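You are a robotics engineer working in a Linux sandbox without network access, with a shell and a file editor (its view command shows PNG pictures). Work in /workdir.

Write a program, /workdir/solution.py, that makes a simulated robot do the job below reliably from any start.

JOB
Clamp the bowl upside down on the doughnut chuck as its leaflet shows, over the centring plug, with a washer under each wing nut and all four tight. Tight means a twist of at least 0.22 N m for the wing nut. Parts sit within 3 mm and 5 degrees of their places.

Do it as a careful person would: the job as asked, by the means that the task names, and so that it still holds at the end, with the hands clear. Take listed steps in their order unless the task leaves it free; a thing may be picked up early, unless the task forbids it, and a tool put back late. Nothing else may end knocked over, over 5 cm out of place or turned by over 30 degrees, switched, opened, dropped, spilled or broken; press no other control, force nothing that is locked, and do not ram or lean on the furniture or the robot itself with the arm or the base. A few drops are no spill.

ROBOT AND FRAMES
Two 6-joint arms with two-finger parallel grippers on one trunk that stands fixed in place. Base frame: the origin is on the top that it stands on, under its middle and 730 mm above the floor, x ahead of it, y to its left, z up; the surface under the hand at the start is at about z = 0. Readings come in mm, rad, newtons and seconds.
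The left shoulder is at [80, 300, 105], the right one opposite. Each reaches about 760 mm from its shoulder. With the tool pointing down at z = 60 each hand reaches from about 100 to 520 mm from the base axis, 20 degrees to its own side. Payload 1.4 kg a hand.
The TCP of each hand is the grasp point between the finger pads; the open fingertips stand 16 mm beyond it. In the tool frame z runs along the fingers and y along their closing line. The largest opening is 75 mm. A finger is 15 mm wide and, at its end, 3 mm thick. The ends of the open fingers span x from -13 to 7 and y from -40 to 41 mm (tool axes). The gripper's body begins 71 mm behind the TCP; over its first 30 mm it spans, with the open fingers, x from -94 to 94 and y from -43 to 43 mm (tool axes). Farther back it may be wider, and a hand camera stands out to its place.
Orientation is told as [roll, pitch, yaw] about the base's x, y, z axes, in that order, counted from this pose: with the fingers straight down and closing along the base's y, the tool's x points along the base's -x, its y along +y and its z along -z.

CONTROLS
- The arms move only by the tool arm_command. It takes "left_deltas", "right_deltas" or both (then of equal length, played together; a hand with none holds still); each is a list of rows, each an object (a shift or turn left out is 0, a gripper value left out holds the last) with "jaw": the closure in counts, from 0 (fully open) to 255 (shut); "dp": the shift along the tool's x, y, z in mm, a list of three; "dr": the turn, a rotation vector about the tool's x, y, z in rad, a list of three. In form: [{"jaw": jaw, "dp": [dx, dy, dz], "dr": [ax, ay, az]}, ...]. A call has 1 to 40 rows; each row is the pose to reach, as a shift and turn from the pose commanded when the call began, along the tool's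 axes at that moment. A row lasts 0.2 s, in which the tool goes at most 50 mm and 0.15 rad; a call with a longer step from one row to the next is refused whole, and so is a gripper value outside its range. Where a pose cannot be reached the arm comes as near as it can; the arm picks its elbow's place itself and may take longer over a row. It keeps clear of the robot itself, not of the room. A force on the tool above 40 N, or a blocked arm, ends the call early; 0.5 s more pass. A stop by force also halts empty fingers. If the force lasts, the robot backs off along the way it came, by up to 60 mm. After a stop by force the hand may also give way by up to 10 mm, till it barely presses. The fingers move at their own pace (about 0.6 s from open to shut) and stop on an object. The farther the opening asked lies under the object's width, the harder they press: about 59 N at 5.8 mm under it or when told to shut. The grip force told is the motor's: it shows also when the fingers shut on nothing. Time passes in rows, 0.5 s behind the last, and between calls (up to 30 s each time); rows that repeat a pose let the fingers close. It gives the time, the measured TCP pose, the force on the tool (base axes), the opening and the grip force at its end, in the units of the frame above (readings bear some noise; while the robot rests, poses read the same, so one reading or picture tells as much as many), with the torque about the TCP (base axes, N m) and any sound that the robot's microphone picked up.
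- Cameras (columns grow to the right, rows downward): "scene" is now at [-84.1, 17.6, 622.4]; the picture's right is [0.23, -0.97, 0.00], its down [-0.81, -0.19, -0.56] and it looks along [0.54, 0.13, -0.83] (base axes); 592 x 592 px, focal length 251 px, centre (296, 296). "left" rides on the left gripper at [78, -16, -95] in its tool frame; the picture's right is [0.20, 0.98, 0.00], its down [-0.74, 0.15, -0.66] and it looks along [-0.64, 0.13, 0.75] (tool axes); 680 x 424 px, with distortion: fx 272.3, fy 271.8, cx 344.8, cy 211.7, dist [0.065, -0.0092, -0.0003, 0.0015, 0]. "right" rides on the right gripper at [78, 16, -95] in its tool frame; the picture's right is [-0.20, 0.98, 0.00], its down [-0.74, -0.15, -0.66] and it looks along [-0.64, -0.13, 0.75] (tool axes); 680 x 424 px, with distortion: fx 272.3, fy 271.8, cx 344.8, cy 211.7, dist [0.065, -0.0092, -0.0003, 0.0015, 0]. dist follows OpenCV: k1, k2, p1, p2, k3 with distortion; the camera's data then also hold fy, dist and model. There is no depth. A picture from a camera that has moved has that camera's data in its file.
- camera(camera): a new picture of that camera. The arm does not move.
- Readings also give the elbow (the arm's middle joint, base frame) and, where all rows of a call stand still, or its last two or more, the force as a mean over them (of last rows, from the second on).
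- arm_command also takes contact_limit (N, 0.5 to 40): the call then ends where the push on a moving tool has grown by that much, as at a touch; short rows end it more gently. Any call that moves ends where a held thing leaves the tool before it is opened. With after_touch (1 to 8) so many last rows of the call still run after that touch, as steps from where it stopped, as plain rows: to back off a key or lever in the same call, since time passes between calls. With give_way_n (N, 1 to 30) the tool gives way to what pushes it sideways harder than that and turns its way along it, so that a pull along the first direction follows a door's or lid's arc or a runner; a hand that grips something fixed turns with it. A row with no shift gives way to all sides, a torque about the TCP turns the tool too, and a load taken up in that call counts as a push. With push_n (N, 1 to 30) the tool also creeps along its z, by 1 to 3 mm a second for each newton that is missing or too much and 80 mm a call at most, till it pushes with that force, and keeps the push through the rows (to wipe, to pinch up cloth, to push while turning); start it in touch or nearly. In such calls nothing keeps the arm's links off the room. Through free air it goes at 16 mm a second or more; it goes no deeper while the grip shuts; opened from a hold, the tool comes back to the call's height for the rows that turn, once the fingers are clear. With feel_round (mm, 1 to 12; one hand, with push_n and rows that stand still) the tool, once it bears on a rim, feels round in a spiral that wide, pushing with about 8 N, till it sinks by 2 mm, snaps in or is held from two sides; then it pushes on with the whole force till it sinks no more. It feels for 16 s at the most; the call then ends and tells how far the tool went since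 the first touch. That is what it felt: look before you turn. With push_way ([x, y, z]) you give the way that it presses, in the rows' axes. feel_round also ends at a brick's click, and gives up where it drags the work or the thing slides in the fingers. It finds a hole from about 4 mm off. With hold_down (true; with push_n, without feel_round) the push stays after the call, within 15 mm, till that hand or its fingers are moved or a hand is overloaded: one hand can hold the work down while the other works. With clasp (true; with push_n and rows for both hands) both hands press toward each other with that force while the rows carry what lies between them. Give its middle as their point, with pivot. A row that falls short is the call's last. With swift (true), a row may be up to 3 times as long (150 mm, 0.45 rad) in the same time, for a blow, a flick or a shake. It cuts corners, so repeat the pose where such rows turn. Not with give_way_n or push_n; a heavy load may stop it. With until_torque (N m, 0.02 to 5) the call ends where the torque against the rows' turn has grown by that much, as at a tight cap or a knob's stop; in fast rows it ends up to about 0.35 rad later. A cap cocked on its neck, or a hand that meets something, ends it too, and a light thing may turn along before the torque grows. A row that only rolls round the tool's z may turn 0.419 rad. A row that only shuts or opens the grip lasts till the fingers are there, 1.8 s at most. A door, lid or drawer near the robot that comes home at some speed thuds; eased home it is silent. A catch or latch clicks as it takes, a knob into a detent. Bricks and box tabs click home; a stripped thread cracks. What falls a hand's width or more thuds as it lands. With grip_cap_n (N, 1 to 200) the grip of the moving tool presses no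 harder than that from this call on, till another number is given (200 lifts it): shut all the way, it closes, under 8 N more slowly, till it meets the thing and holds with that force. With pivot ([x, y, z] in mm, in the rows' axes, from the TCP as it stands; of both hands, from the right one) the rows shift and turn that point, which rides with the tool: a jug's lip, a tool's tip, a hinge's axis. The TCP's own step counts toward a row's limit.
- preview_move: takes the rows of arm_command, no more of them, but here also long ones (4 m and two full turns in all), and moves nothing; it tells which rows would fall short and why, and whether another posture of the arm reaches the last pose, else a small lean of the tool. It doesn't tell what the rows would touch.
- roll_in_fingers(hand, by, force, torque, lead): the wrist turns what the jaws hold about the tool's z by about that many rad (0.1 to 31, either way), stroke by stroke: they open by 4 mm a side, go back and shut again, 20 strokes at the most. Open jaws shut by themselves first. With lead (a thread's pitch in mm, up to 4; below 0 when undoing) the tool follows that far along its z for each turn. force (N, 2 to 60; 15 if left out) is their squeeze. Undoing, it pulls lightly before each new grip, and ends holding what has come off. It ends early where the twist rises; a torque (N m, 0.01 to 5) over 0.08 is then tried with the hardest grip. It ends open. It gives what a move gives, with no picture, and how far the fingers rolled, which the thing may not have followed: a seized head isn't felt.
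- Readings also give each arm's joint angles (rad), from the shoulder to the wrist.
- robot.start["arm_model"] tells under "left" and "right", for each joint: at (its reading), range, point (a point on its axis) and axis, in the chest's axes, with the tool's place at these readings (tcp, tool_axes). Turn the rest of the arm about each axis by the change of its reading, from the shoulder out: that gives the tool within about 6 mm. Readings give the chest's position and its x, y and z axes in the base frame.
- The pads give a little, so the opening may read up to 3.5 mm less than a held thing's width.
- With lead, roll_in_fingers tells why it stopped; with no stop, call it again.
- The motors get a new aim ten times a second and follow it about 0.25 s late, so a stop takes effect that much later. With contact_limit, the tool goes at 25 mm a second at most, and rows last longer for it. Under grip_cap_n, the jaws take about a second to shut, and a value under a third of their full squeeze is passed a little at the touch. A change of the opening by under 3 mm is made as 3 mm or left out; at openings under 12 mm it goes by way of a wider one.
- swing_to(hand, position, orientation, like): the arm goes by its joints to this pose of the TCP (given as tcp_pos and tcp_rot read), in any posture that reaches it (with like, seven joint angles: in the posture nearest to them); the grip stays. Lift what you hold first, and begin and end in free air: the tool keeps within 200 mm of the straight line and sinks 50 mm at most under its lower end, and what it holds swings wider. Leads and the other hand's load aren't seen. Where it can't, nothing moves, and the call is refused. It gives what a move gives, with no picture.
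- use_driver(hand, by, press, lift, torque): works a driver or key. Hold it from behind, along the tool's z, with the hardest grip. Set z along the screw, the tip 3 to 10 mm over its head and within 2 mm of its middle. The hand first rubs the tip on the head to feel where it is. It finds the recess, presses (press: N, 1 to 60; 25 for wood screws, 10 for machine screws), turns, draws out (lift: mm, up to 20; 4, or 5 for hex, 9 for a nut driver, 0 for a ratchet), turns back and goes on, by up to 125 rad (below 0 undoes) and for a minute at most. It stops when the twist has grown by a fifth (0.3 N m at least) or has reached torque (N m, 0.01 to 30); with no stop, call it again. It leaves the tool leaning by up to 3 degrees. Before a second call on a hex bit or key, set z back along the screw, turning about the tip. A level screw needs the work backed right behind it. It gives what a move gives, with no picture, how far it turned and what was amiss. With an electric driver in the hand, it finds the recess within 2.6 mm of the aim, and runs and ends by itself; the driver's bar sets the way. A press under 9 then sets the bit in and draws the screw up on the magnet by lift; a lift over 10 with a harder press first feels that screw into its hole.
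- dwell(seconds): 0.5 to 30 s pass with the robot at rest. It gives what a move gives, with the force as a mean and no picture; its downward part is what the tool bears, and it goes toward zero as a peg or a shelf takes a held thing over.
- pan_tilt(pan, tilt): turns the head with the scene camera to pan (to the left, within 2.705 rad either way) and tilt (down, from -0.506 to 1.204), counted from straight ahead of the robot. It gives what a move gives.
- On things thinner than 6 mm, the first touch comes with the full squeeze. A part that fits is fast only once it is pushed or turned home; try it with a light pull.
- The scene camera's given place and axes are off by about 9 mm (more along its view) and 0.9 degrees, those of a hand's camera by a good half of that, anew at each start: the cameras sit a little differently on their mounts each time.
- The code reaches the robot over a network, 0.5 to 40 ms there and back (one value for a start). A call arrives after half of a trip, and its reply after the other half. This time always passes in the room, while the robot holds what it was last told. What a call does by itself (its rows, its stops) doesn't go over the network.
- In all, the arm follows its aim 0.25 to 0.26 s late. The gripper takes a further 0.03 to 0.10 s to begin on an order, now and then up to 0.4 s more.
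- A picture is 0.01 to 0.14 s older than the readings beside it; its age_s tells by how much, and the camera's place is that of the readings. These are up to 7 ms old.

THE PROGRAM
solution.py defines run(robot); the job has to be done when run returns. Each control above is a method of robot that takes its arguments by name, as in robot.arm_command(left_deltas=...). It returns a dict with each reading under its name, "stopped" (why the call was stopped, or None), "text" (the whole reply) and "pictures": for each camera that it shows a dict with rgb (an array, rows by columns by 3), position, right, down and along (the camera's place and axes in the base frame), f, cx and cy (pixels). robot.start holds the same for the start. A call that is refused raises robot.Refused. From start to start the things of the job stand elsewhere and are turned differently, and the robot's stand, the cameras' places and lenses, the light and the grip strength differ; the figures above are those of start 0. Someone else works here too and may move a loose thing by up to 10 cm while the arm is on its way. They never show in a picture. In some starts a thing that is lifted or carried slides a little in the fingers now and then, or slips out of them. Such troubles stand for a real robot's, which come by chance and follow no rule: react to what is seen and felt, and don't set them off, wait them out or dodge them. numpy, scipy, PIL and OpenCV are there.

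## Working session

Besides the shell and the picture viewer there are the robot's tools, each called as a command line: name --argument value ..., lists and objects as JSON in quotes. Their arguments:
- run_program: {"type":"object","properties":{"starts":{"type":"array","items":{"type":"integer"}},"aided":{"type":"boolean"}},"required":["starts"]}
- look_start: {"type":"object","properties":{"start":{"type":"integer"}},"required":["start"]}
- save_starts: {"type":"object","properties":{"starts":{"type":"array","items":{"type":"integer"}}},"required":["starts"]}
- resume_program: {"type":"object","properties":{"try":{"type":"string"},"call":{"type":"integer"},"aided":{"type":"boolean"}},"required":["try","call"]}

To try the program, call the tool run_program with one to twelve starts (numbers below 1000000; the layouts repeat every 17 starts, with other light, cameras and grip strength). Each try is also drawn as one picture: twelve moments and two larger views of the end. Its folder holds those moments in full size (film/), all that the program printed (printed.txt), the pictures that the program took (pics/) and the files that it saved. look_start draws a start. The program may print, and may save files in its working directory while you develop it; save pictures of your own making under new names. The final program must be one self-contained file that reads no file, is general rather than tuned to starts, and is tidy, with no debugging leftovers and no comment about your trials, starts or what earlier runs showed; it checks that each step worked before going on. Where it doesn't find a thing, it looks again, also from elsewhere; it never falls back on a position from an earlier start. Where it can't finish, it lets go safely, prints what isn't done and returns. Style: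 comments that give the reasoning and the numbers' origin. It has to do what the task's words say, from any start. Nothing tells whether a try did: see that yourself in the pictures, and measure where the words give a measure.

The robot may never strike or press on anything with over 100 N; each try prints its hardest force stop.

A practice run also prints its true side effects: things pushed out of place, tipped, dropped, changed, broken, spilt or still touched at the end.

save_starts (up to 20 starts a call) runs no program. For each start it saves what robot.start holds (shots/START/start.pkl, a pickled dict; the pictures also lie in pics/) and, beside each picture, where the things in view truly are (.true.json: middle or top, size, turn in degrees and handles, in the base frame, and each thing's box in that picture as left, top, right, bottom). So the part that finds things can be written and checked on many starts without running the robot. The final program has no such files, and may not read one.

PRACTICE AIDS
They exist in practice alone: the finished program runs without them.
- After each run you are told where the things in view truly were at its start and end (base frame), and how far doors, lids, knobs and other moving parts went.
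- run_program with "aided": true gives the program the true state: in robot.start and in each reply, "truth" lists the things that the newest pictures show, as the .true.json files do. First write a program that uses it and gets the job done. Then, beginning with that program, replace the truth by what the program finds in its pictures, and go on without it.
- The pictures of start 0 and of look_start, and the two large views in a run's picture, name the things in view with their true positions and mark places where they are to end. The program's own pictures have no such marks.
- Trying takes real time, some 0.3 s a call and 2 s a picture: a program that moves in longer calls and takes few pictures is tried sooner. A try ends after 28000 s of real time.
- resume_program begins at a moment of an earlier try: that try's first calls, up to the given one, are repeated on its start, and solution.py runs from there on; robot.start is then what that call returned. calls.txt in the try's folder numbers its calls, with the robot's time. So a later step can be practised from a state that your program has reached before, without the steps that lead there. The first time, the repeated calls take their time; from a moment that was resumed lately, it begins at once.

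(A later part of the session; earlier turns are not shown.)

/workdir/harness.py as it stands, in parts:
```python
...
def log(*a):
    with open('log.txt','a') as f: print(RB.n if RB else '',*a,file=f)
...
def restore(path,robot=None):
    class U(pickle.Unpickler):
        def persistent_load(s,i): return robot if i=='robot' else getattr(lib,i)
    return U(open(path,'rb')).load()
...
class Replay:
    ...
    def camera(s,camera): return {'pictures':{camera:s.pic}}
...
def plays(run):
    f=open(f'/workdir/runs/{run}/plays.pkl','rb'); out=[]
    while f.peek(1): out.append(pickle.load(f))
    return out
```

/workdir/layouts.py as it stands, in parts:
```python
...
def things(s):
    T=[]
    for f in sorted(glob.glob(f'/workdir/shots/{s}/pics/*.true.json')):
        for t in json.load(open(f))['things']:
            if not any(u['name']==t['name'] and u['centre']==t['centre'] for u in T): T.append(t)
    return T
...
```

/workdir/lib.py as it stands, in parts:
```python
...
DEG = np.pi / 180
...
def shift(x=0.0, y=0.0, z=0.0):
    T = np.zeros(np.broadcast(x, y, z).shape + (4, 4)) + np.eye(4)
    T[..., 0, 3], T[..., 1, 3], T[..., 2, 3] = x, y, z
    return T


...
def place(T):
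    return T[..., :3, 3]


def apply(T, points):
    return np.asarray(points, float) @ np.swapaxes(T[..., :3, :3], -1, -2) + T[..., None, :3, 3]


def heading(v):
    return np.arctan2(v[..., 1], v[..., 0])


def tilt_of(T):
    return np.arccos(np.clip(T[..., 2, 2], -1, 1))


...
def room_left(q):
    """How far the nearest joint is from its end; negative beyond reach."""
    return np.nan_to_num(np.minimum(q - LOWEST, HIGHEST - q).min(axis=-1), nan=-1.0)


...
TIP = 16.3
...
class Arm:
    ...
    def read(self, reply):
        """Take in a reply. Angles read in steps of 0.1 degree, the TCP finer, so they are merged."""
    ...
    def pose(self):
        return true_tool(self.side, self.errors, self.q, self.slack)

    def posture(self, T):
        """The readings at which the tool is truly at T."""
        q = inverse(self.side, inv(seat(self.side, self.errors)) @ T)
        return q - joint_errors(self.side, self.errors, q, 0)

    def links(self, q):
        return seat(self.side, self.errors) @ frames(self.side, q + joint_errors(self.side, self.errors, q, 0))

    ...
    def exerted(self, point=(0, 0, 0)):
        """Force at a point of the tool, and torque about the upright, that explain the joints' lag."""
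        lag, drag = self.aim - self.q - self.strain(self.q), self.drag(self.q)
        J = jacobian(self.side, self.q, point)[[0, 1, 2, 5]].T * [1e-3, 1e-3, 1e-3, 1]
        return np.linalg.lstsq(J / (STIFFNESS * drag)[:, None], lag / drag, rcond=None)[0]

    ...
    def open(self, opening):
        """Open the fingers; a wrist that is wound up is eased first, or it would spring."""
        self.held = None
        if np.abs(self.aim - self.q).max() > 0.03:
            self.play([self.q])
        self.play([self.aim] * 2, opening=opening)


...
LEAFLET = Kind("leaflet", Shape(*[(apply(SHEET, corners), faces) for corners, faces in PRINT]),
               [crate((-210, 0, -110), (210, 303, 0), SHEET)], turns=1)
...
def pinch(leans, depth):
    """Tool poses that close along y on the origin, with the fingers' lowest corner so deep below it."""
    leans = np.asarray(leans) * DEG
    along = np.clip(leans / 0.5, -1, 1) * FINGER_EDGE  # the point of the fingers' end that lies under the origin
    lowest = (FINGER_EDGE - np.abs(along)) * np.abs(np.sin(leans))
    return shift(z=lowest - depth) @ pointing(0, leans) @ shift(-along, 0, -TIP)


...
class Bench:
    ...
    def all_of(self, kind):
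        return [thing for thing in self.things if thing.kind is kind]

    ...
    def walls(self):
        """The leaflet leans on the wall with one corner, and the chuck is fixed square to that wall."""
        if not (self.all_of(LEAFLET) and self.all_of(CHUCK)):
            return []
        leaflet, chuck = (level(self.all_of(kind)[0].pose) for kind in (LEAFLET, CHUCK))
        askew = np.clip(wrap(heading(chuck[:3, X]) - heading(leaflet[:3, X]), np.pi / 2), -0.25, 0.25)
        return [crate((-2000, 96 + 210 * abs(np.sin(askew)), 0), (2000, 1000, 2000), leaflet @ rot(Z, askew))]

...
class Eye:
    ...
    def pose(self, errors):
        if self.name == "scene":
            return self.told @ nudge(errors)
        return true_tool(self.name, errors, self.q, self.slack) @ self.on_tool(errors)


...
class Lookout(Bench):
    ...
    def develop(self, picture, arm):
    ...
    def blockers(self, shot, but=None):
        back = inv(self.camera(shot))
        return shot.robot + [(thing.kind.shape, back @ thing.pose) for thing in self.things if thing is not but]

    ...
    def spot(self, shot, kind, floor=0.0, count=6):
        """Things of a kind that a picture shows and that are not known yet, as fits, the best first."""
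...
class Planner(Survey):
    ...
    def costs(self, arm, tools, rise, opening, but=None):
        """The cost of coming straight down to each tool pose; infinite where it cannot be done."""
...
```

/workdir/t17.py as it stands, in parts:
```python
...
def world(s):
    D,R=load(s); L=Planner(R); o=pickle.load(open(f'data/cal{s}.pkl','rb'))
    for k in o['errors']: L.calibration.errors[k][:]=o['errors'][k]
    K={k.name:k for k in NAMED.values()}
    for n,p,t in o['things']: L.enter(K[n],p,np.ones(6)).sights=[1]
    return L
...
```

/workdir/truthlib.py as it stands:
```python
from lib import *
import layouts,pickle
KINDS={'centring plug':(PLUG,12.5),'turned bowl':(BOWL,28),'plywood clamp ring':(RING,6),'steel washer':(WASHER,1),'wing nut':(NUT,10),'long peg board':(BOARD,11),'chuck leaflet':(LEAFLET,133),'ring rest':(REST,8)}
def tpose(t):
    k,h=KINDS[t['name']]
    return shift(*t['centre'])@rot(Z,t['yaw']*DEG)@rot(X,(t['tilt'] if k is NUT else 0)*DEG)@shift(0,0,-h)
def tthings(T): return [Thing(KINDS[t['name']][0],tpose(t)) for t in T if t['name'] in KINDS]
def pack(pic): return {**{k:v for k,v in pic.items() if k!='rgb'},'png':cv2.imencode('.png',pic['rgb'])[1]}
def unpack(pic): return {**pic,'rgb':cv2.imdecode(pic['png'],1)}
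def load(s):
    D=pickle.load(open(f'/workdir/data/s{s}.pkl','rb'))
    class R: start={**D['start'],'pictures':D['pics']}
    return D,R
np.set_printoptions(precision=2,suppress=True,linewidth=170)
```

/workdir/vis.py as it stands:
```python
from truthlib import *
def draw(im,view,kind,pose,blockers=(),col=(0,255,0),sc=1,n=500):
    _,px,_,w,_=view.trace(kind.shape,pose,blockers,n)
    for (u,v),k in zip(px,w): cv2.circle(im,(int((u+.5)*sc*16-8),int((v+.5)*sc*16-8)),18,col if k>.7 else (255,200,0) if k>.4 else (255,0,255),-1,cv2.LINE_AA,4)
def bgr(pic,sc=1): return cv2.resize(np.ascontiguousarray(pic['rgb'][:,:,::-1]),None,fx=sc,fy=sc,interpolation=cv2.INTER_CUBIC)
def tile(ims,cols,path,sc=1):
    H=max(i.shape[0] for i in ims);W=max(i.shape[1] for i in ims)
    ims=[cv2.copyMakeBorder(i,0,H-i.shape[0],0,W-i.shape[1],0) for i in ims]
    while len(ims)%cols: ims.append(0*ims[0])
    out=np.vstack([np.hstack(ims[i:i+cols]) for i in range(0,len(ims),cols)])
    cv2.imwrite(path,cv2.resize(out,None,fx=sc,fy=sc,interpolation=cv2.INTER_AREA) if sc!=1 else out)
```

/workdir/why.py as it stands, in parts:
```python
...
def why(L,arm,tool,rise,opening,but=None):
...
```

```bash
cd /workdir && grep -v "look\|settle\|  >" runs/052_start17/log.txt | cut -c1-170 | head -90; echo; cut -c1-150 runs/052_start32/log.txt | head -60
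```

```text
6 adopt leaflet 0.60 [756.45 332.3  133.  ]
6 adopt ring 0.80 [297.7  235.79  13.2 ]
6 adopt chuck 0.74 [633.    49.69  -0.01]
6 MARK next 1 after finding the chuck robot 8s cpu 25s
20 MARK next 2 after calibrating the left arm robot 82s cpu 21s
35 MARK next 3 after calibrating the right arm robot 141s cpu 22s
35 find peg board
35 search peg board
38 search peg board
40 search peg board
40 search peg board
42 search peg board
49 adopt peg board 0.80 [198.57 -10.7   11.08]
49 find bowl
52 adopt bowl 0.87 [768.47 135.23  28.06]
52 find plug
52 search plug
55 adopt plug 0.67 [ 772.83 -102.86   12.48]
63 find wing nut
66 adopt wing nut 0.86 [450.35 122.4    5.13]
68 search wing nut
71 search wing nut
77 adopt wing nut 0.62 [ 161.28 -109.05    8.42]
81 adopt wing nut 0.82 [330.75 -46.49   5.95]
85 adopt wing nut 0.80 [380.21 -70.01   6.38]
87 plan drag right plug [ 729.23 -115.69   21.74] lean 48 [ 614.42 -145.93   22.64] lean 40 [-115.91  -31.06    0.  ]
109 lose plug [ 657.08 -132.49   12.74]
109 dragged []
109 find plug
109 search plug
111 search plug
113 adopt plug 0.63 [ 773.35 -100.91   12.52]
113 plan drag right plug [ 733.3  -127.47   21.96] lean 48 [ 619.12 -158.01   22.91] lean 40 [-115.91  -31.06    0.  ]
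131 lose plug [ 657.42 -132.15   12.68]
131 lose plug [ 657.42 -132.15   12.68]
131 dragged []
131 find plug
131 search plug
133 search plug
135 adopt plug 0.62 [ 773.28 -101.61   12.51]
135 plan drag right plug [ 727.73 -120.2    20.72] lean 49 [ 612.42 -139.86   22.34] lean 39 [-115.91  -31.06    0.  ]
151 lose plug [ 657.3  -132.7    12.21]
151 lose plug [ 657.3  -132.7    12.21]
151 dragged []
151 find plug
151 search plug
153 adopt plug 0.71 [ 772.99 -102.22   12.49]
153 plan drag right plug [ 735.73 -131.59   21.58] lean 52 [ 620.98 -159.52   22.65] lean 43 [-115.91  -31.06    0.  ]
166 lose plug [ 656.36 -132.06   10.8 ]
166 lose plug [ 656.36 -132.06   10.8 ]
166 dragged []
166 find plug
166 search plug
168 search plug
170 adopt plug 0.61 [774.07 -99.53  12.53]
170 plan drag right plug [ 736.64 -121.14   21.78] lean 47 [ 621.92 -151.38   22.27] lean 41 [-115.91  -31.06    0.  ]
191 lose plug [ 658.72 -131.52   13.06]
191 lose plug [ 658.72 -131.52   13.06]
191 dragged []
191 find plug
191 search plug
195 adopt plug 0.63 [ 773.59 -101.27   12.48]
195 plan drag right plug [ 725.97 -106.34   21.28] lean 51 [ 612.08 -138.44   22.95] lean 42 [-115.91  -31.06    0.  ]
209 lose plug [ 657.56 -131.26   12.63]
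209 lose plug [ 657.56 -131.26   12.63]
209 dragged []
209 find plug
209 search plug
211 search plug
215 adopt plug 0.64 [ 774.95 -101.37   12.46]
215 plan drag right plug [ 729.38 -118.12   20.46] lean 53 [ 616.95 -147.66   23.03] lean 40 [-115.91  -31.06    0.  ]
230 lose plug [ 658.53 -130.4    12.93]
230 lose plug [ 658.53 -130.4    12.93]
230 dragged []
230 SETBACK the plug does not come to rest as it should
232 find plug
232 search plug
234 search plug
236 adopt plug 0.64 [775.22 -98.86  12.51]
236 plan drag right plug [ 733.89 -125.26   21.31] lean 50 [ 620.55 -156.25   22.49] lean 41 [-115.91  -31.06    0.  ]
253 lose plug [ 659.16 -130.08   12.8 ]
253 lose plug [ 659.16 -130.08   12.8 ]
253 dragged []
253 find plug
253 search plug
255 search plug
257 adopt plug 0.62 [ 775.28 -100.84   12.48]
257 plan drag right plug [ 728.71 -115.28   20.69] lean 51 [ 614.06 -146.33   21.52] lean 46 [-115.91  -31.06    0.  ]
272 lose plug [ 660.06 -132.56   12.63]
272 lose plug [ 660.06 -132.56   12.63]

6 adopt leaflet 0.91 [ 790.94 -271.87  133.  ]
6 adopt ring 0.79 [417.97 332.26  17.39]
6 adopt chuck 0.73 [639.44  53.81   0.01]
6 adopt peg board 0.79 [185.67 -29.28  11.01]
6 adopt plug 0.73 [ 605.17 -107.9    12.5 ]
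6 adopt ring rest 0.60 [278.85 258.39   8.  ]
6 MARK next 1 after finding the chuck robot 8s cpu 26s
6 MARK next 2 after calibrating the left arm robot 8s cpu 0s
6 MARK next 3 after calibrating the right arm robot 8s cpu 0s
6 find bowl
6 search bowl
8 look right leafl 0.79 | miss
8 search bowl
10 look right | miss
10 search bowl
12 look right plug 0.56 | miss
12 search bowl
12 search bowl
12 search bowl
12 search bowl
12 search bowl
12 search bowl
12 search bowl
12 search bowl
12 search bowl
12 search bowl
12 search bowl
12 search bowl
12 search bowl
12 search bowl
12 search bowl
12 search bowl
12 search bowl
12 search bowl
12 search bowl
12 search bowl
12 search bowl
12 SETBACK no bowl to be found
14 find bowl
14 search bowl
14 search bowl
14 search bowl
14 search bowl
14 search bowl
14 search bowl
14 search bowl
14 search bowl
14 search bowl
16 look right | miss
16 search bowl
16 search bowl
16 search bowl
16 search bowl
16 search bowl
16 search bowl
16 search bowl
16 search bowl
16 search bowl
16 search bowl
16 search bowl
```

View /workdir/view/layouts.png

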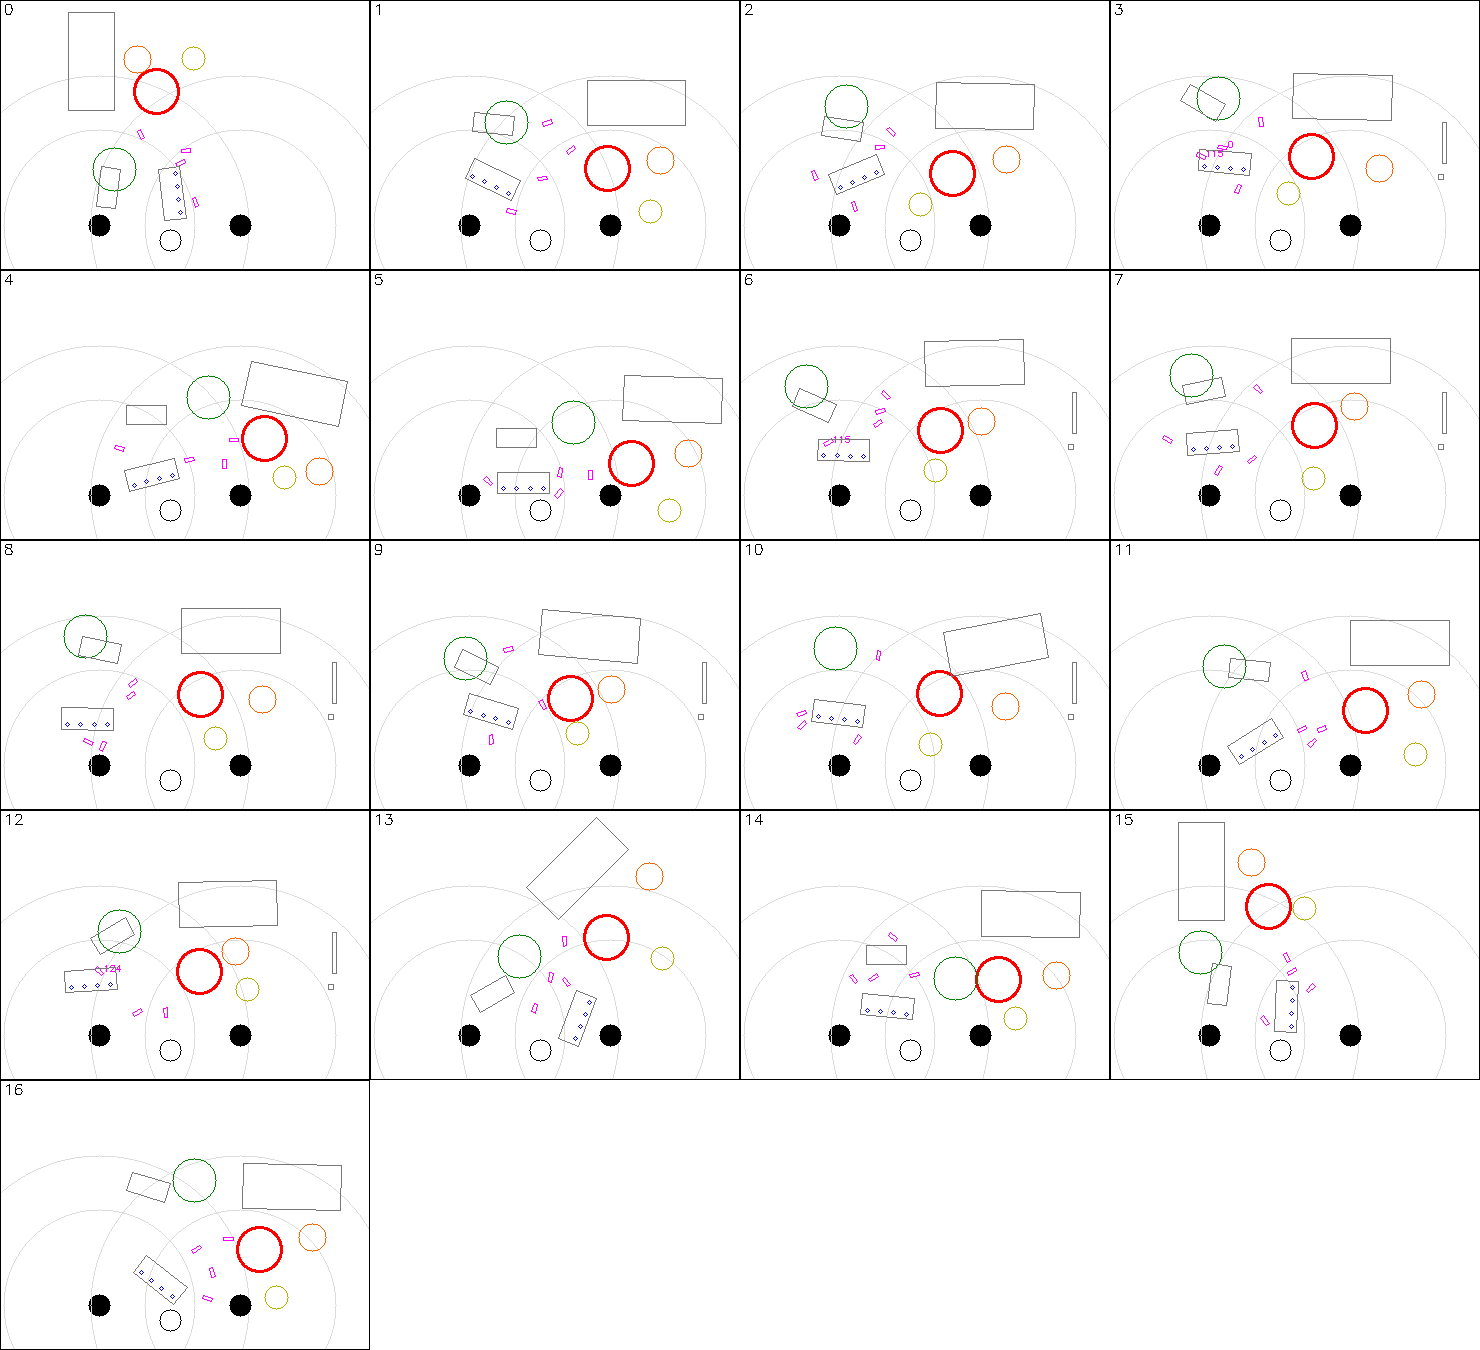

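```bash
cd /workdir && ls runs/052_start32/pics | head -8; ls runs/052_start32/st | head -12; cat > t44.py <<'E'
from harness import *
j=restore('runs/052_start32/st/mark6.pkl')
for t in j.things: print(t.kind.name,place(t.pose).round(),(heading(t.pose[:3,0])/DEG).round())
print(j.walls())
E
python3 t44.py; python3 -c "
from vis import *
import glob
f=sorted(glob.glob('runs/052_start32/pics/*scene.png'))[:3]
tile([cv2.imread(x) for x in f],3,'view/c.png',1.0)"
```

```text
000_left.json
000_left.png
000_right.json
000_right.png
000_scene.json
000_scene.png
005_scene.json
005_scene.png
0004.pic
0004.pkl
0006.pic
0006.pkl
0008.jpg
0008.pic
0008.pkl
0010.jpg
0010.pic
0010.pkl
0012.jpg
0012.pic
leaflet [ 790. -263.   -0.] -0.0
ring [417. 340.   7.] 1.0
chuck [636.  54.  -0.] 1.0
peg board [186. -29.   0.] -2.0
plug [ 605. -107.    0.] 0.0
ring rest [280. 258.  -0.] 173.0
[(array([[    1.  ,     0.01,     0.  ,  -787.09],
       [   -0.01,     1.  ,     0.  ,  -277.54],
       [    0.  ,     0.  ,     1.  , -1000.  ],
       [    0.  ,     0.  ,     0.  ,     1.  ]]), array([2000.  ,  450.82, 1000.  ]), None)]
```

View /workdir/view/c.png

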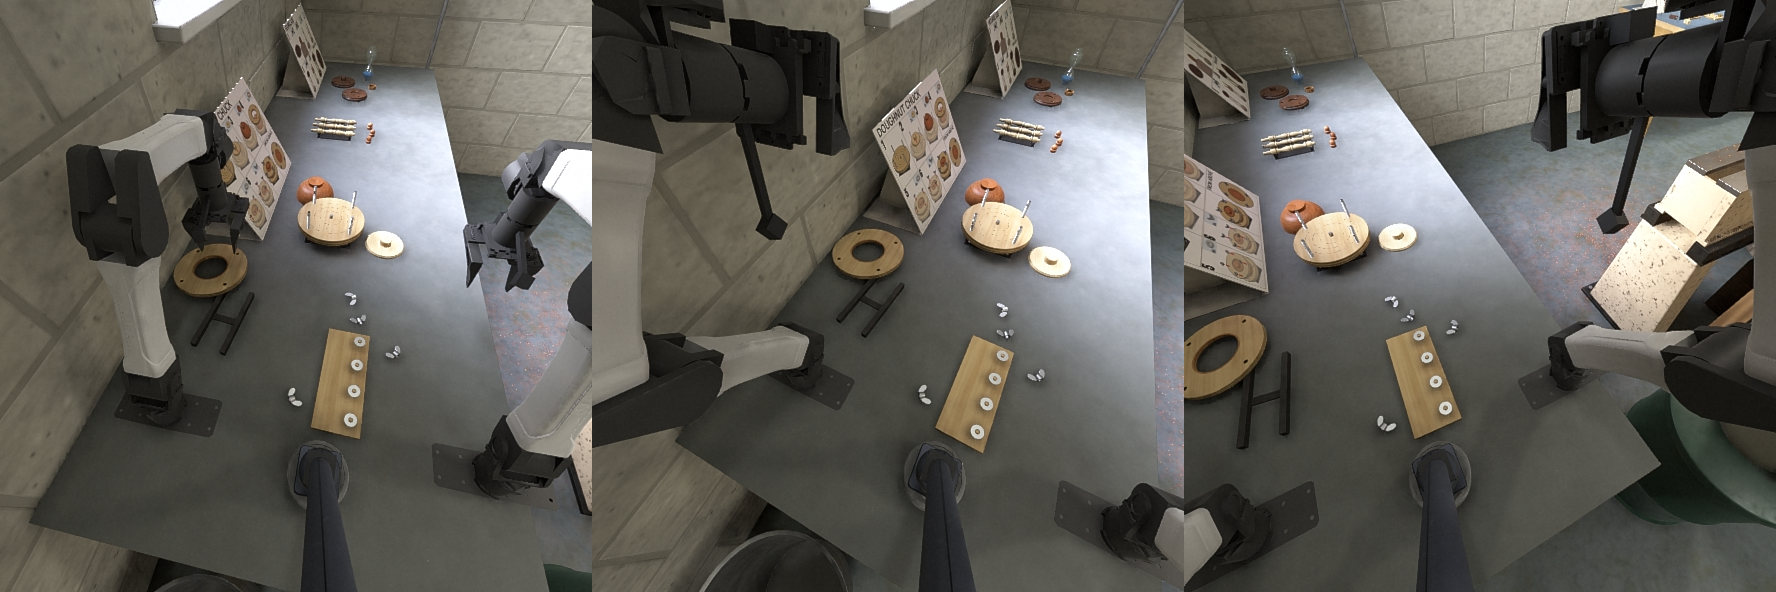

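```bash
cd /workdir && cat vis.py | head -60; ls shots | tr '\n' ' '; grep -l "overview\|scan_for_leaflet" t*.py
```

```text
from truthlib import *
def draw(im,view,kind,pose,blockers=(),col=(0,255,0),sc=1,n=500):
    _,px,_,w,_=view.trace(kind.shape,pose,blockers,n)
    for (u,v),k in zip(px,w): cv2.circle(im,(int((u+.5)*sc*16-8),int((v+.5)*sc*16-8)),18,col if k>.7 else (255,200,0) if k>.4 else (255,0,255),-1,cv2.LINE_AA,4)
def bgr(pic,sc=1): return cv2.resize(np.ascontiguousarray(pic['rgb'][:,:,::-1]),None,fx=sc,fy=sc,interpolation=cv2.INTER_CUBIC)
def tile(ims,cols,path,sc=1):
    H=max(i.shape[0] for i in ims);W=max(i.shape[1] for i in ims)
    ims=[cv2.copyMakeBorder(i,0,H-i.shape[0],0,W-i.shape[1],0) for i in ims]
    while len(ims)%cols: ims.append(0*ims[0])
    out=np.vstack([np.hstack(ims[i:i+cols]) for i in range(0,len(ims),cols)])
    cv2.imwrite(path,cv2.resize(out,None,fx=sc,fy=sc,interpolation=cv2.INTER_AREA) if sc!=1 else out)
0 1 10 11 12 13 14 15 16 2 3 4 5 6 7 8 9 
```

```bash
cd /workdir && cat truthlib.py; ls shots/0 shots/0/pics; cat > t44.py <<'E'
from harness import *
import glob,json
from multiprocessing import Pool
def load(f):
    d=json.load(open(f[:-3]+'json')); d['rgb']=cv2.imread(f)[:,:,::-1].copy(); return d
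j=restore('runs/052_start32/st/0004.pkl')
ims=[]
for f in sorted(glob.glob('runs/052_start32/pics/*scene.png'))[:3]:
    p=load(f); shot=j.develop(p,None); im=bgr(p,1)
    for k,fit in enumerate(j.spot(shot,LEAFLET,count=4)):
        T=j.camera(shot)@fit.pose; print(f[-13:],place(T).round(),round(heading(T[:3,0])/DEG),f'{fit.merit:.2f} {fit.support:.2f} {fit.shown:.2f}')
        if k<2: draw(im,shot.view,LEAFLET,fit.pose,j.blockers(shot),[(0,255,0),(0,0,255)][k])
    ims.append(im)
tile(ims,3,'view/c.png')
E
python3 t44.py
```

```text
from lib import *
import layouts,pickle
KINDS={'centring plug':(PLUG,12.5),'turned bowl':(BOWL,28),'plywood clamp ring':(RING,6),'steel washer':(WASHER,1),'wing nut':(NUT,10),'long peg board':(BOARD,11),'chuck leaflet':(LEAFLET,133),'ring rest':(REST,8)}
def tpose(t):
    k,h=KINDS[t['name']]
    return shift(*t['centre'])@rot(Z,t['yaw']*DEG)@rot(X,(t['tilt'] if k is NUT else 0)*DEG)@shift(0,0,-h)
def tthings(T): return [Thing(KINDS[t['name']][0],tpose(t)) for t in T if t['name'] in KINDS]
def pack(pic): return {**{k:v for k,v in pic.items() if k!='rgb'},'png':cv2.imencode('.png',pic['rgb'])[1]}
def unpack(pic): return {**pic,'rgb':cv2.imdecode(pic['png'],1)}
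def load(s):
    D=pickle.load(open(f'/workdir/data/s{s}.pkl','rb'))
    class R: start={**D['start'],'pictures':D['pics']}
    return D,R
np.set_printoptions(precision=2,suppress=True,linewidth=170)
shots/0:
pics
start.pkl

shots/0/pics:
000_left.json
000_left.png
000_left.true.json
000_right.json
000_right.png
000_right.true.json
000_scene.json
000_scene.png
000_scene.true.json
000_scene.png [773. 334.   3.] 0 0.45 0.45 1.00
000_scene.png [777. 335.  -1.] 0 0.44 0.44 1.00
000_scene.png [878. 333.  -0.] -1 0.37 0.37 1.00
000_scene.png [878. 333.  -0.] -1 0.35 0.35 1.00
000_scene.png [849. 348.   1.] 8 0.32 0.32 1.00
000_scene.png [804. 325.  -1.] 7 0.27 0.27 1.00
005_scene.png [764. 330.   6.] 0 0.56 0.56 1.00
005_scene.png [760. 329.   7.] 0 0.55 0.55 1.00
005_scene.png [760. 329.   7.] 0 0.55 0.55 1.00
005_scene.png [762. 330.   6.] 0 0.55 0.55 1.00
005_scene.png [762. 330.   6.] 0 0.55 0.55 1.00
005_scene.png [874. 330.   5.] -1 0.40 0.40 1.00
007_scene.png [ 791. -264.    0.] 0 0.91 0.91 1.00
007_scene.png [ 883. -264.    0.] 0 0.85 0.85 1.00
007_scene.png [770. 343.   1.] -1 0.58 0.58 0.57
007_scene.png [770. 343.   1.] -1 0.58 0.58 0.57
007_scene.png [771. 344.   1.] -1 0.55 0.55 0.57
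007_scene.png [658. 344.  -0.] 0 0.40 0.40 0.56
```

View /workdir/view/c.png

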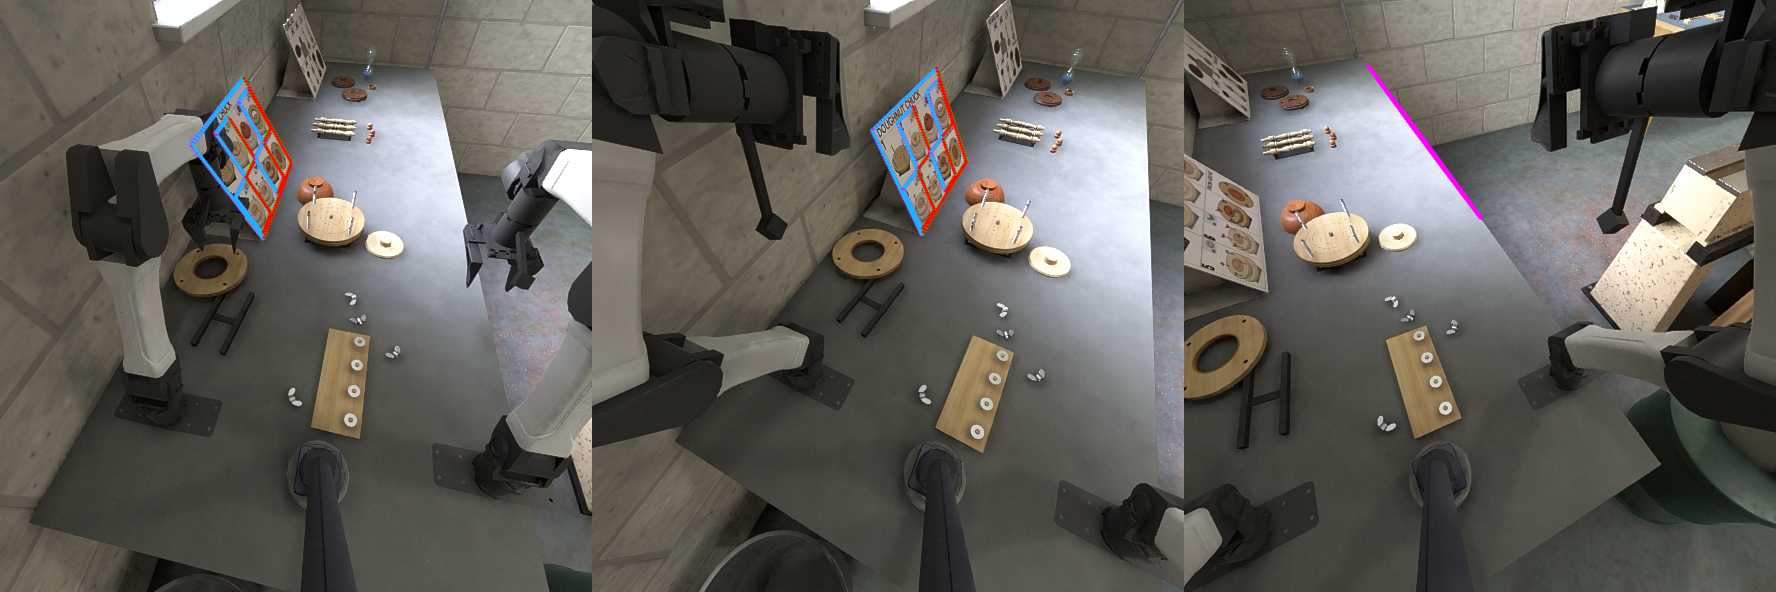

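```bash
cd /workdir && cat t41.py why.py; grep -n "plan drag\|dragged\|SETB\|MARK" runs/052_start17/log.txt | tail -42 | cut -c1-170
```

```text
from t17 import *
def one(s):
    L=world(s); L.__class__=Worker; out=[]; t0=time.time(); C=L.chuck.pose
    for kind,S in [(PLUG,(0,0,0)),(BOWL,(0,0,0)),(RING,(0,0,0))]+[(WASHER,S) for S in STUDS]+[(NUT,S) for S in STUDS]:
        c=L.goal_costs(kind,S); G=L.goal(kind,S); txt=f'[{free_strides(c).max()*15+15}]' if kind is NUT else ''
        try:
            for _ in range(5):
                leg=L.plan([t for t in L.all_of(kind) if not t.done],c.min(1)); L.things.remove(leg.thing)
                if isinstance(leg,Drag):
                    T=leg.thing.pose@leg.start; txt+=f'drag{leg.arm.side[0]}{180-tilt_of(T)/DEG:.0f}roll{np.arctan2(T[2,1],-T[2,0])/DEG:.0f}z{T[2,3]:.0f}{leg.move[:2].round()},'
                    L.enter(kind,shift(*leg.move)@leg.thing.pose,np.ones(6)); continue
                T=leg.thing.pose@leg.take@leg.grasp; a=L.number(leg.arm)
                if leg.put is None:
                    at=G.poses[np.argmin(L.goal_costs(kind,S,leg.grasp[None])[a,:,0])]
                    txt+=f'{leg.arm.side[0].upper()}{180-tilt_of(T)/DEG:.0f}>{180-tilt_of(at@leg.grasp)/DEG:.0f}'; break
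                P=leg.put; txt+=f'{leg.arm.side[0]}{180-tilt_of(T)/DEG:.0f}>{180-tilt_of(P@leg.grasp)/DEG:.0f}'+(f't{tilt_of(P)/DEG:.0f}' if kind is NUT else '')+','
                if kind is NUT and tilt_of(P)<.6: P=shift(*place(P)[:2])@rot(Z,heading(P[:3,0]))
                L.enter(kind,P,np.ones(6))
        except Setback: txt+='FAIL'; [L.things.remove(t) for t in [t for t in L.all_of(kind) if not t.done][:1]]
        L.enter(kind,C@shift(S[0],S[1],HOME.get(kind,94)),np.ones(6)).done=True; out.append(txt)
    print(s%17,f'{time.time()-t0:.0f}s',*out[:3],'|',*out[3:7],'|',*out[7:],flush=True)
if __name__=='__main__': Pool(2).map(one,[int(a) for a in sys.argv[1:]] or range(17,34),1)
from t17 import *
def why(L,arm,tool,rise,opening,but=None):
    q=arm.posture(np.stack([tool,shift(z=rise)@tool])); room=room_left(q)
    if np.isnan(q).any(): return '.'
    if room.min()<=.035: k=room.argmin(); return str(np.minimum(q[k]-LOWEST,HIGHEST-q[k]).argmin())
    F=arm.links(q[0]); c,r=arm_balls(arm.side,F,opening)
    groups={'T':[TOP],'H':HEAD_POST,'W':L.walls(),'A':[crate(low, high, arm.other.links(PARKED)[link]) for link, low, high in ARM_BOXES]}
    for t in L.things:
        if t is not but: groups.setdefault({'ring rest':'s','peg board':'d'}.get(t.kind.name,t.kind.name[0] if t.kind is not NUT else 'n'),[]).extend(t.obstacles())
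    d={k:(distance_to(o,c+3.5*UP)-1.35*r).min() for k,o in groups.items() if o}; d['o']=own_clearance(arm.side,q[0],opening)
    k=min(d,key=d.get); return '#' if d[k]>0 else k
def assembled(s):
    L=world(s); C=L.all_of(CHUCK)[0].pose
    L.things=[t for t in L.things if t.kind not in (PLUG,BOWL,RING,WASHER)]
    for k,z in ((PLUG,48),(BOWL,48),(RING,80)): L.enter(k,C@shift(z=z),np.ones(6))
    return L,C
if __name__=='__main__':
    L,C=assembled(int(sys.argv[1]))
    for S in STUDS:
        P=shift(*apply(C,[S])[0,:2],100); print(place(P))
        if len(sys.argv)>2 and STUDS.index(S) not in eval(sys.argv[2]): continue
        for i,lean in enumerate(LEANS):
            print(f'{lean:5.1f}',*[''.join(why(L,a,P@rot(Z,y*DEG-np.pi/2)@FROM_ABOVE[i],32,46) for y in np.arange(-180,180,7.5)) for a in L.arms.values()])
512:541 dragged []
519:545 plan drag right plug [ 741.35 -133.01   20.51] lean 51 [ 625.12 -152.73   20.94] lean 48 [-115.91  -31.06    0.  ]
530:558 dragged []
537:562 plan drag right plug [ 735.95 -127.52   20.98] lean 50 [ 644.53 -152.3    21.87] lean 45 [-92.73 -24.85   0.  ]
548:578 dragged []
555:582 plan drag right plug [725.77 -94.49  19.93] lean 55 [ 623.34 -121.12   21.52] lean 45 [-104.32  -27.95    0.  ]
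567:598 dragged []
574:602 plan drag right plug [ 728.21 -100.41   19.84] lean 57 [ 637.63 -124.85   21.52] lean 49 [-92.73 -24.85   0.  ]
585:614 dragged []
596:622 plan drag right plug [728.76 -98.58  20.05] lean 61 [ 614.47 -127.84   22.02] lean 52 [-115.91  -31.06    0.  ]
608:638 dragged []
615:642 plan drag right plug [ 725.03 -104.98   21.04] lean 49 [ 610.42 -136.43   21.78] lean 44 [-115.91  -31.06    0.  ]
626:655 dragged []
627:655 SETBACK the plug does not come to rest as it should
634:662 plan drag right plug [725.95 -90.75  21.7 ] lean 54 [ 612.32 -121.73   23.06] lean 46 [-115.91  -31.06    0.  ]
645:675 dragged []
650:677 plan drag right plug [ 738.77 -129.73   19.97] lean 56 [ 624.91 -159.17   22.11] lean 45 [-115.91  -31.06    0.  ]
661:689 dragged []
668:693 plan drag right plug [ 730.27 -112.22   22.36] lean 46 [ 615.41 -142.75   22.77] lean 42 [-115.91  -31.06    0.  ]
675:706 dragged [array([-105.54,  -31.76,    0.26])]
701:756 MARK next 4 after fitting the plug robot 1485s cpu 305s
702:756 plan drag left bowl [746.93 151.53  68.14] lean 54 [730.08 182.78  69.1 ] lean 49 [-18.    31.18   0.  ]
709:770 dragged [array([-0.32,  1.8 ,  0.42])]
710:770 plan drag left bowl [744.31 150.27  68.2 ] lean 55 [727.43 181.66  69.2 ] lean 49 [-18.    31.18   0.  ]
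717:784 dragged [array([-0.06,  0.43, -0.3 ])]
718:784 plan drag left bowl [757.04 134.14  68.36] lean 56 [740.26 166.23  69.75] lean 50 [-18.    31.18   0.  ]
722:790 SETBACK the left arm has not arrived
723:793 plan drag left bowl [753.77 156.65  67.76] lean 61 [736.56 186.97  68.62] lean 58 [-18.    31.18   0.  ]
733:809 dragged [array([-0.28,  0.35,  0.51])]
734:809 plan drag left bowl [742.53 149.46  68.88] lean 56 [724.38 179.27  69.08] lean 55 [-18.    31.18   0.  ]
741:822 dragged [array([-3.2 ,  8.46, -0.02])]
742:822 plan drag left bowl [745.06 164.    69.29] lean 57 [720.54 188.68  70.15] lean 53 [-25.46  25.46   0.  ]
756:844 dragged [array([-0.7 , -0.19, -0.19])]
757:844 plan drag left bowl [742.06 165.07  67.6 ] lean 57 [717.18 188.64  68.73] lean 53 [-25.46  25.46   0.  ]
764:855 dragged [array([-7.8 , 10.13,  0.21])]
765:855 plan drag left bowl [734.75 169.77  70.21] lean 50 [717.5  184.93  71.12] lean 46 [-16.97  16.97   0.  ]
772:867 dragged [array([-0.58,  0.71, -0.19])]
773:867 plan drag left bowl [730.32 166.62  69.  ] lean 57 [714.11 183.87  69.62] lean 54 [-16.97  16.97   0.  ]
780:877 dragged [array([-5.86,  5.29, -0.21])]
798:907 MARK next 5 after fitting the bowl robot 1770s cpu 42s
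815:934 SETBACK the ring is not in its place
816:936 plan drag left ring [567.21  85.39 104.55] lean 24 [544.7   91.5  104.79] lean 23 [-23.18   6.21   0.  ]
```

```bash
cd /workdir && cat t17.py | head -40; cat > t45.py <<'E'
from why import *
import collections
def sloppy(L,thing,centre,radius,depth,opening,rho,short,n=200000):
    rng=np.random.default_rng(0)
    yaw,lean,roll=rng.uniform((-180,-30,-rho),(180,86,rho),(n,3)).T*DEG
    s=rng.uniform(0,short,n)
    tools=shift(*centre)@rot(Z,yaw)@shift(-s)@rot(X,roll)@pinch(lean/DEG,depth)
    for arm in L.arms.values():
        c=L.costs(arm,tools,20,opening,thing); ok=np.isfinite(c)
        if ok.any():
            k=np.argmin(c); print('  ',arm.side,ok.sum(),f'best {c[k]:.1f} yaw {yaw[k]/DEG:.0f} lean {lean[k]/DEG:.0f} roll {roll[k]/DEG:.0f} short {s[k]:.1f}','min short',s[ok].min().round(1),'min roll',(np.abs(roll[ok]).min()/DEG).round())
        else:
            q=arm.posture(tools); idx=np.flatnonzero(room_left(q)>0.04)[:300]
            print('  ',arm.side,'none',collections.Counter(why(L,arm,tools[k],20,opening,thing) for k in idx))
for s,kind,h,r,d in ((17,PLUG,23,15.8,8),(17,BOWL,56,24,7),(32,BOWL,56,24,7)):
    L=world(s); t=L.all_of(kind)[0]; print(s,kind.name,place(t.pose))
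    if kind is BOWL: L.things.remove(L.all_of(PLUG)[0])
    for rho,short in ((1,1),(1,.4*r),(12,.4*r),(25,.4*r)):
        print(' ',rho,short); sloppy(L,t,place(t.pose)+h*UP,r,d,2*r+14,rho,short,60000)
E
time python3 t45.py
```

```text
# offline planner test on all layouts
from harness import *
from multiprocessing import Pool
def world(s):
    D,R=load(s); L=Planner(R); o=pickle.load(open(f'data/cal{s}.pkl','rb'))
    for k in o['errors']: L.calibration.errors[k][:]=o['errors'][k]
    K={k.name:k for k in NAMED.values()}
    for n,p,t in o['things']: L.enter(K[n],p,np.ones(6)).sights=[1]
    return L
def runs(c):  # feasible strides from each start
    ok=np.isfinite(c); return np.cumprod([np.roll(ok,-k,axis=1) for k in range(13)],axis=0).sum(0)-1
def one(s):
    L=world(s); C=L.all_of(CHUCK)[0].pose; out=[]; t0=time.time()
    jobs=[(PLUG,(0,0,0),48,68),(BOWL,(0,0,0),48,68),(RING,(0,0,0),86,34)]+[(WASHER,S,97,23) for S in STUDS]+[(NUT,S,104.5,18) for S in STUDS]
    for kind,S,z,rise in jobs:
        at=C@shift(S[0],S[1],z); c=L.table(kind,Stop(at@(ROUND if kind is NUT else alike(kind)),rise,0)); txt=''
        if kind is NUT:
            c[:,:,len(LEANS):]=np.inf; r=runs(c); c=np.where(r>=3,c+(12-r)*.5,np.inf); txt=f'[{r.max()*15}]'
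        try:
            for _ in range(5):
                leg=L.plan([t for t in L.all_of(kind) if not t.done],c.min(1)); L.things.remove(leg.thing)
                T=leg.thing.pose@leg.take@leg.grasp; a=list(L.arms.values()).index(leg.arm)
                if leg.put is None:
                    txt+=f'{leg.arm.side[0].upper()}{180-tilt_of(T)/DEG:.0f}>{180-tilt_of(at@leg.grasp)/DEG:.0f}'; break
                P=leg.put; txt+=f'{leg.arm.side[0]}{180-tilt_of(T)/DEG:.0f}>{180-tilt_of(P@leg.grasp)/DEG:.0f}'+(f't{tilt_of(P)/DEG:.0f}' if kind is NUT else '')+','
                if kind is NUT and tilt_of(P)<.6: P=shift(*place(P)[:2])@rot(Z,heading(P[:3,0]))
                L.enter(kind,P,np.ones(6))
        except Setback: txt+='FAIL'; [L.things.remove(t) for t in [t for t in L.all_of(kind) if not t.done][:1]]
        L.enter(kind,C@shift(S[0],S[1],{RING:80,WASHER:92}.get(kind,z)),np.ones(6)).done=True; out.append(txt)
    print(s%17,f'{time.time()-t0:.0f}s',*out[:3],'|',*out[3:7],'|',*out[7:],flush=True)
if __name__=='__main__': Pool(2).map(one,[int(a) for a in sys.argv[1:]] or range(17,34),1)
17 plug [ 771.38 -101.03    0.56]
  1 1
   left none Counter()
   right none Counter({'T': 283, '2': 9, '.': 8})
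  1 6.32
   left none Counter()
   right none Counter({'T': 280, '.': 12, '2': 8})
  12 6.32
   left none Counter()
   right none Counter({'T': 284, '2': 9, '.': 7})
  25 6.32
   left none Counter()
   right none Counter({'T': 281, '2': 10, '.': 9})
17 bowl [768.09 137.28  -0.03]
  1 1
   left none Counter({'T': 166, 'c': 101, '.': 22, '2': 11})
   right none Counter()
  1 9.600000000000001
   left none Counter({'T': 162, 'c': 110, '.': 15, '2': 13})
   right none Counter()
  12 9.600000000000001
   left 1 best 4.2 yaw -26 lean 68 roll -10 short 7.9 min short 7.9 min roll 10.0
   right none Counter()
  25 9.600000000000001
   left none Counter({'T': 133, 'c': 127, '.': 21, '2': 13, 'l': 6})
   right none Counter()
32 bowl [795.49 123.19   0.02]
  1 1
   left none Counter({'T': 200, 'c': 63, '2': 27, '.': 10})
   right none Counter()
  1 9.600000000000001
   left none Counter({'T': 194, 'c': 82, '2': 16, '.': 8})
   right none Counter()
  12 9.600000000000001
   left none Counter({'T': 180, 'c': 93, '.': 14, '2': 13})
   right none Counter()
  25 9.600000000000001
   left none Counter({'T': 161, 'c': 116, '2': 13, '.': 10})
   right none Counter()
real	0m27.491s
user	0m26.405s
sys	0m2.711s
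```

```bash
cd /workdir && cat > t46.py <<'E'
from harness import *
j=restore('runs/052_start17/st/mark907.pkl'); P=plays('052_start17')
import re
res={int(m[1]):m[2] for m in re.finditer(r'(\d+) dragged (.*)',open('runs/052_start17/log.txt').read())}
TP=np.array([(x,y,TIP) for x in (-7,5) for y in (-3,3)])
prev=None
for i,(n,side,q0,a0,last,aim,q,strain,who) in enumerate(P):
    if who!='follow': continue
    arm=j.arms[side]; T0,T1=arm.links(q0)[6],arm.links(q)[6]; d=place(T1)-place(T0)
    lo0,lo1=apply(T0,TP)[:,2].min(),apply(T1,TP)[:,2].min()
    if np.linalg.norm(d[:2])>12 and abs(d[2])<4 and (lo0<12 or abs(lo0-55)<4) and np.abs(a0-q0).max()>.02 and place(T0)[0]>700:
        arm.q,arm.aim=q,aim; f=arm.exerted((0,0,TIP))
        print(n,f'lean {180-tilt_of(T0)/DEG:.0f} roll {np.arctan2(T0[2,1],-T0[2,0])/DEG:.0f} z {lo0:.1f} {lo1:.1f} d {d[:2].round()} f {f[:3].round(1)}',res[min(k for k in res if k>=n)][:40])
E
python3 t46.py
```

```text
701 lean 44 roll 103 z 5.5 6.2 d [-115.  -30.] f [-1.9 -0.2 -4.6] [array([-105.54,  -31.76,    0.26])]
```

```bash
cd /workdir && sed -i 's/and abs(d\[2\])<4 and (lo0<12 or abs(lo0-55)<4) and np.abs(a0-q0).max()>.02 and place(T0)\[0\]>700/and abs(d[2])<15 and np.abs(a0-q0).max()>.02 and place(T0)[0]>700 and lo0<70/' t46.py && python3 t46.py
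```

```text
100 lean 46 roll -99 z 5.5 -2.2 d [-116.  -32.] f [-6.2 -1.1  0.3] []
124 lean 48 roll -103 z 5.3 -2.1 d [-115.  -33.] f [-5.1 -1.  -0.9] []
144 lean 48 roll 89 z 5.6 -1.9 d [-117.  -22.] f [-5.3 -1.4 -0.7] []
159 lean 51 roll -63 z 5.9 -1.9 d [-117.  -28.] f [-6.4 -1.5  0. ] []
184 lean 46 roll 98 z 5.7 -2.2 d [-115.  -28.] f [-5.4 -1.9 -1.1] []
202 lean 50 roll 101 z 5.2 -2.1 d [-115.  -33.] f [-5.5 -1.8 -1. ] []
221 lean 52 roll -96 z 5.4 -2.2 d [-115.  -32.] f [-5.3 -1.  -1.1] []
242 lean 49 roll -99 z 5.5 -2.2 d [-115.  -33.] f [-3.5 -0.8 -2.8] []
263 lean 49 roll 85 z 5.4 -2.6 d [-115.  -31.] f [-4.3 -1.6 -1.9] []
285 lean 49 roll -89 z 5.3 -2.4 d [-109.  -39.] f [-4.3 -1.3 -2. ] []
300 lean 48 roll 101 z 5.4 -2.5 d [-117.  -29.] f [-4.3 -1.5 -2.1] []
320 lean 54 roll -61 z 6.1 -1.9 d [-117.  -28.] f [-5.3 -1.2 -0.8] []
335 lean 42 roll -78 z 4.8 21.8 d [24. -2.] f [-1.2  0.5  0.3] []
341 lean 51 roll 86 z 5.4 -2.2 d [-102.  -29.] f [-5.9 -1.2 -1. ] []
365 lean 53 roll -57 z 6.5 -1.5 d [-114.  -33.] f [-5.2 -0.9 -1.1] []
380 lean 54 roll 83 z 5.2 -2.7 d [-104.  -29.] f [-4.4 -1.6 -2.1] []
400 lean 47 roll 100 z 5.3 -2.6 d [-117.  -29.] f [-4.5 -1.5 -1.6] []
420 lean 50 roll 87 z 5.5 -2.5 d [-115.  -30.] f [-4.5 -1.7 -1.7] []
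441 lean 48 roll 89 z 5.5 -2.4 d [-115.  -31.] f [-3.3 -0.8 -2.9] []
461 lean 52 roll 92 z 5.4 -2.0 d [-116.  -31.] f [-4.9 -1.7 -1. ] []
487 lean 53 roll 88 z 5.3 -2.4 d [-116.  -31.] f [-4.7 -1.5 -1.8] []
502 lean 52 roll -90 z 5.5 -2.2 d [-118.  -24.] f [-6.5 -0.2 -0.2] []
534 lean 52 roll 69 z 5.8 -1.8 d [-114.  -34.] f [-3.1 -0.5 -3.6] []
551 lean 50 roll 88 z 5.3 -2.6 d [-115.  -23.] f [-5.5 -1.1 -0.8] []
571 lean 48 roll 83 z 5.6 -2.2 d [-92. -25.] f [-4.  -1.2 -2.3] []
589 lean 54 roll 96 z 4.9 -2.5 d [-103.  -29.] f [-2.6 -0.1 -4.1] []
607 lean 56 roll 79 z 5.4 -2.1 d [-92. -24.] f [-3.7 -1.5 -2.5] []
629 lean 59 roll 62 z 6.0 -1.3 d [-115.  -32.] f [-2.3 -0.6 -3.8] []
648 lean 48 roll 83 z 6.2 -2.0 d [-116.  -32.] f [-4.1 -1.3 -1.8] []
668 lean 53 roll -55 z 5.7 -1.4 d [-114.  -31.] f [-4.9 -1.2 -1.6] []
682 lean 55 roll 81 z 5.3 -2.1 d [-113.  -31.] f [-3.  -0.7 -3.9] []
701 lean 44 roll 103 z 5.5 6.2 d [-115.  -30.] f [-1.9 -0.2 -4.6] [array([-105.54,  -31.76,    0.26])]
794 lean 55 roll -99 z 64.4 69.7 d [-3. 23.] f [-3.6  0.9  1.9] [array([-0.28,  0.35,  0.51])]
872 lean 57 roll -63 z 52.3 36.7 d [-23.  27.] f [-3.1  1.6 -2.1] [array([-5.86,  5.29, -0.21])]
```

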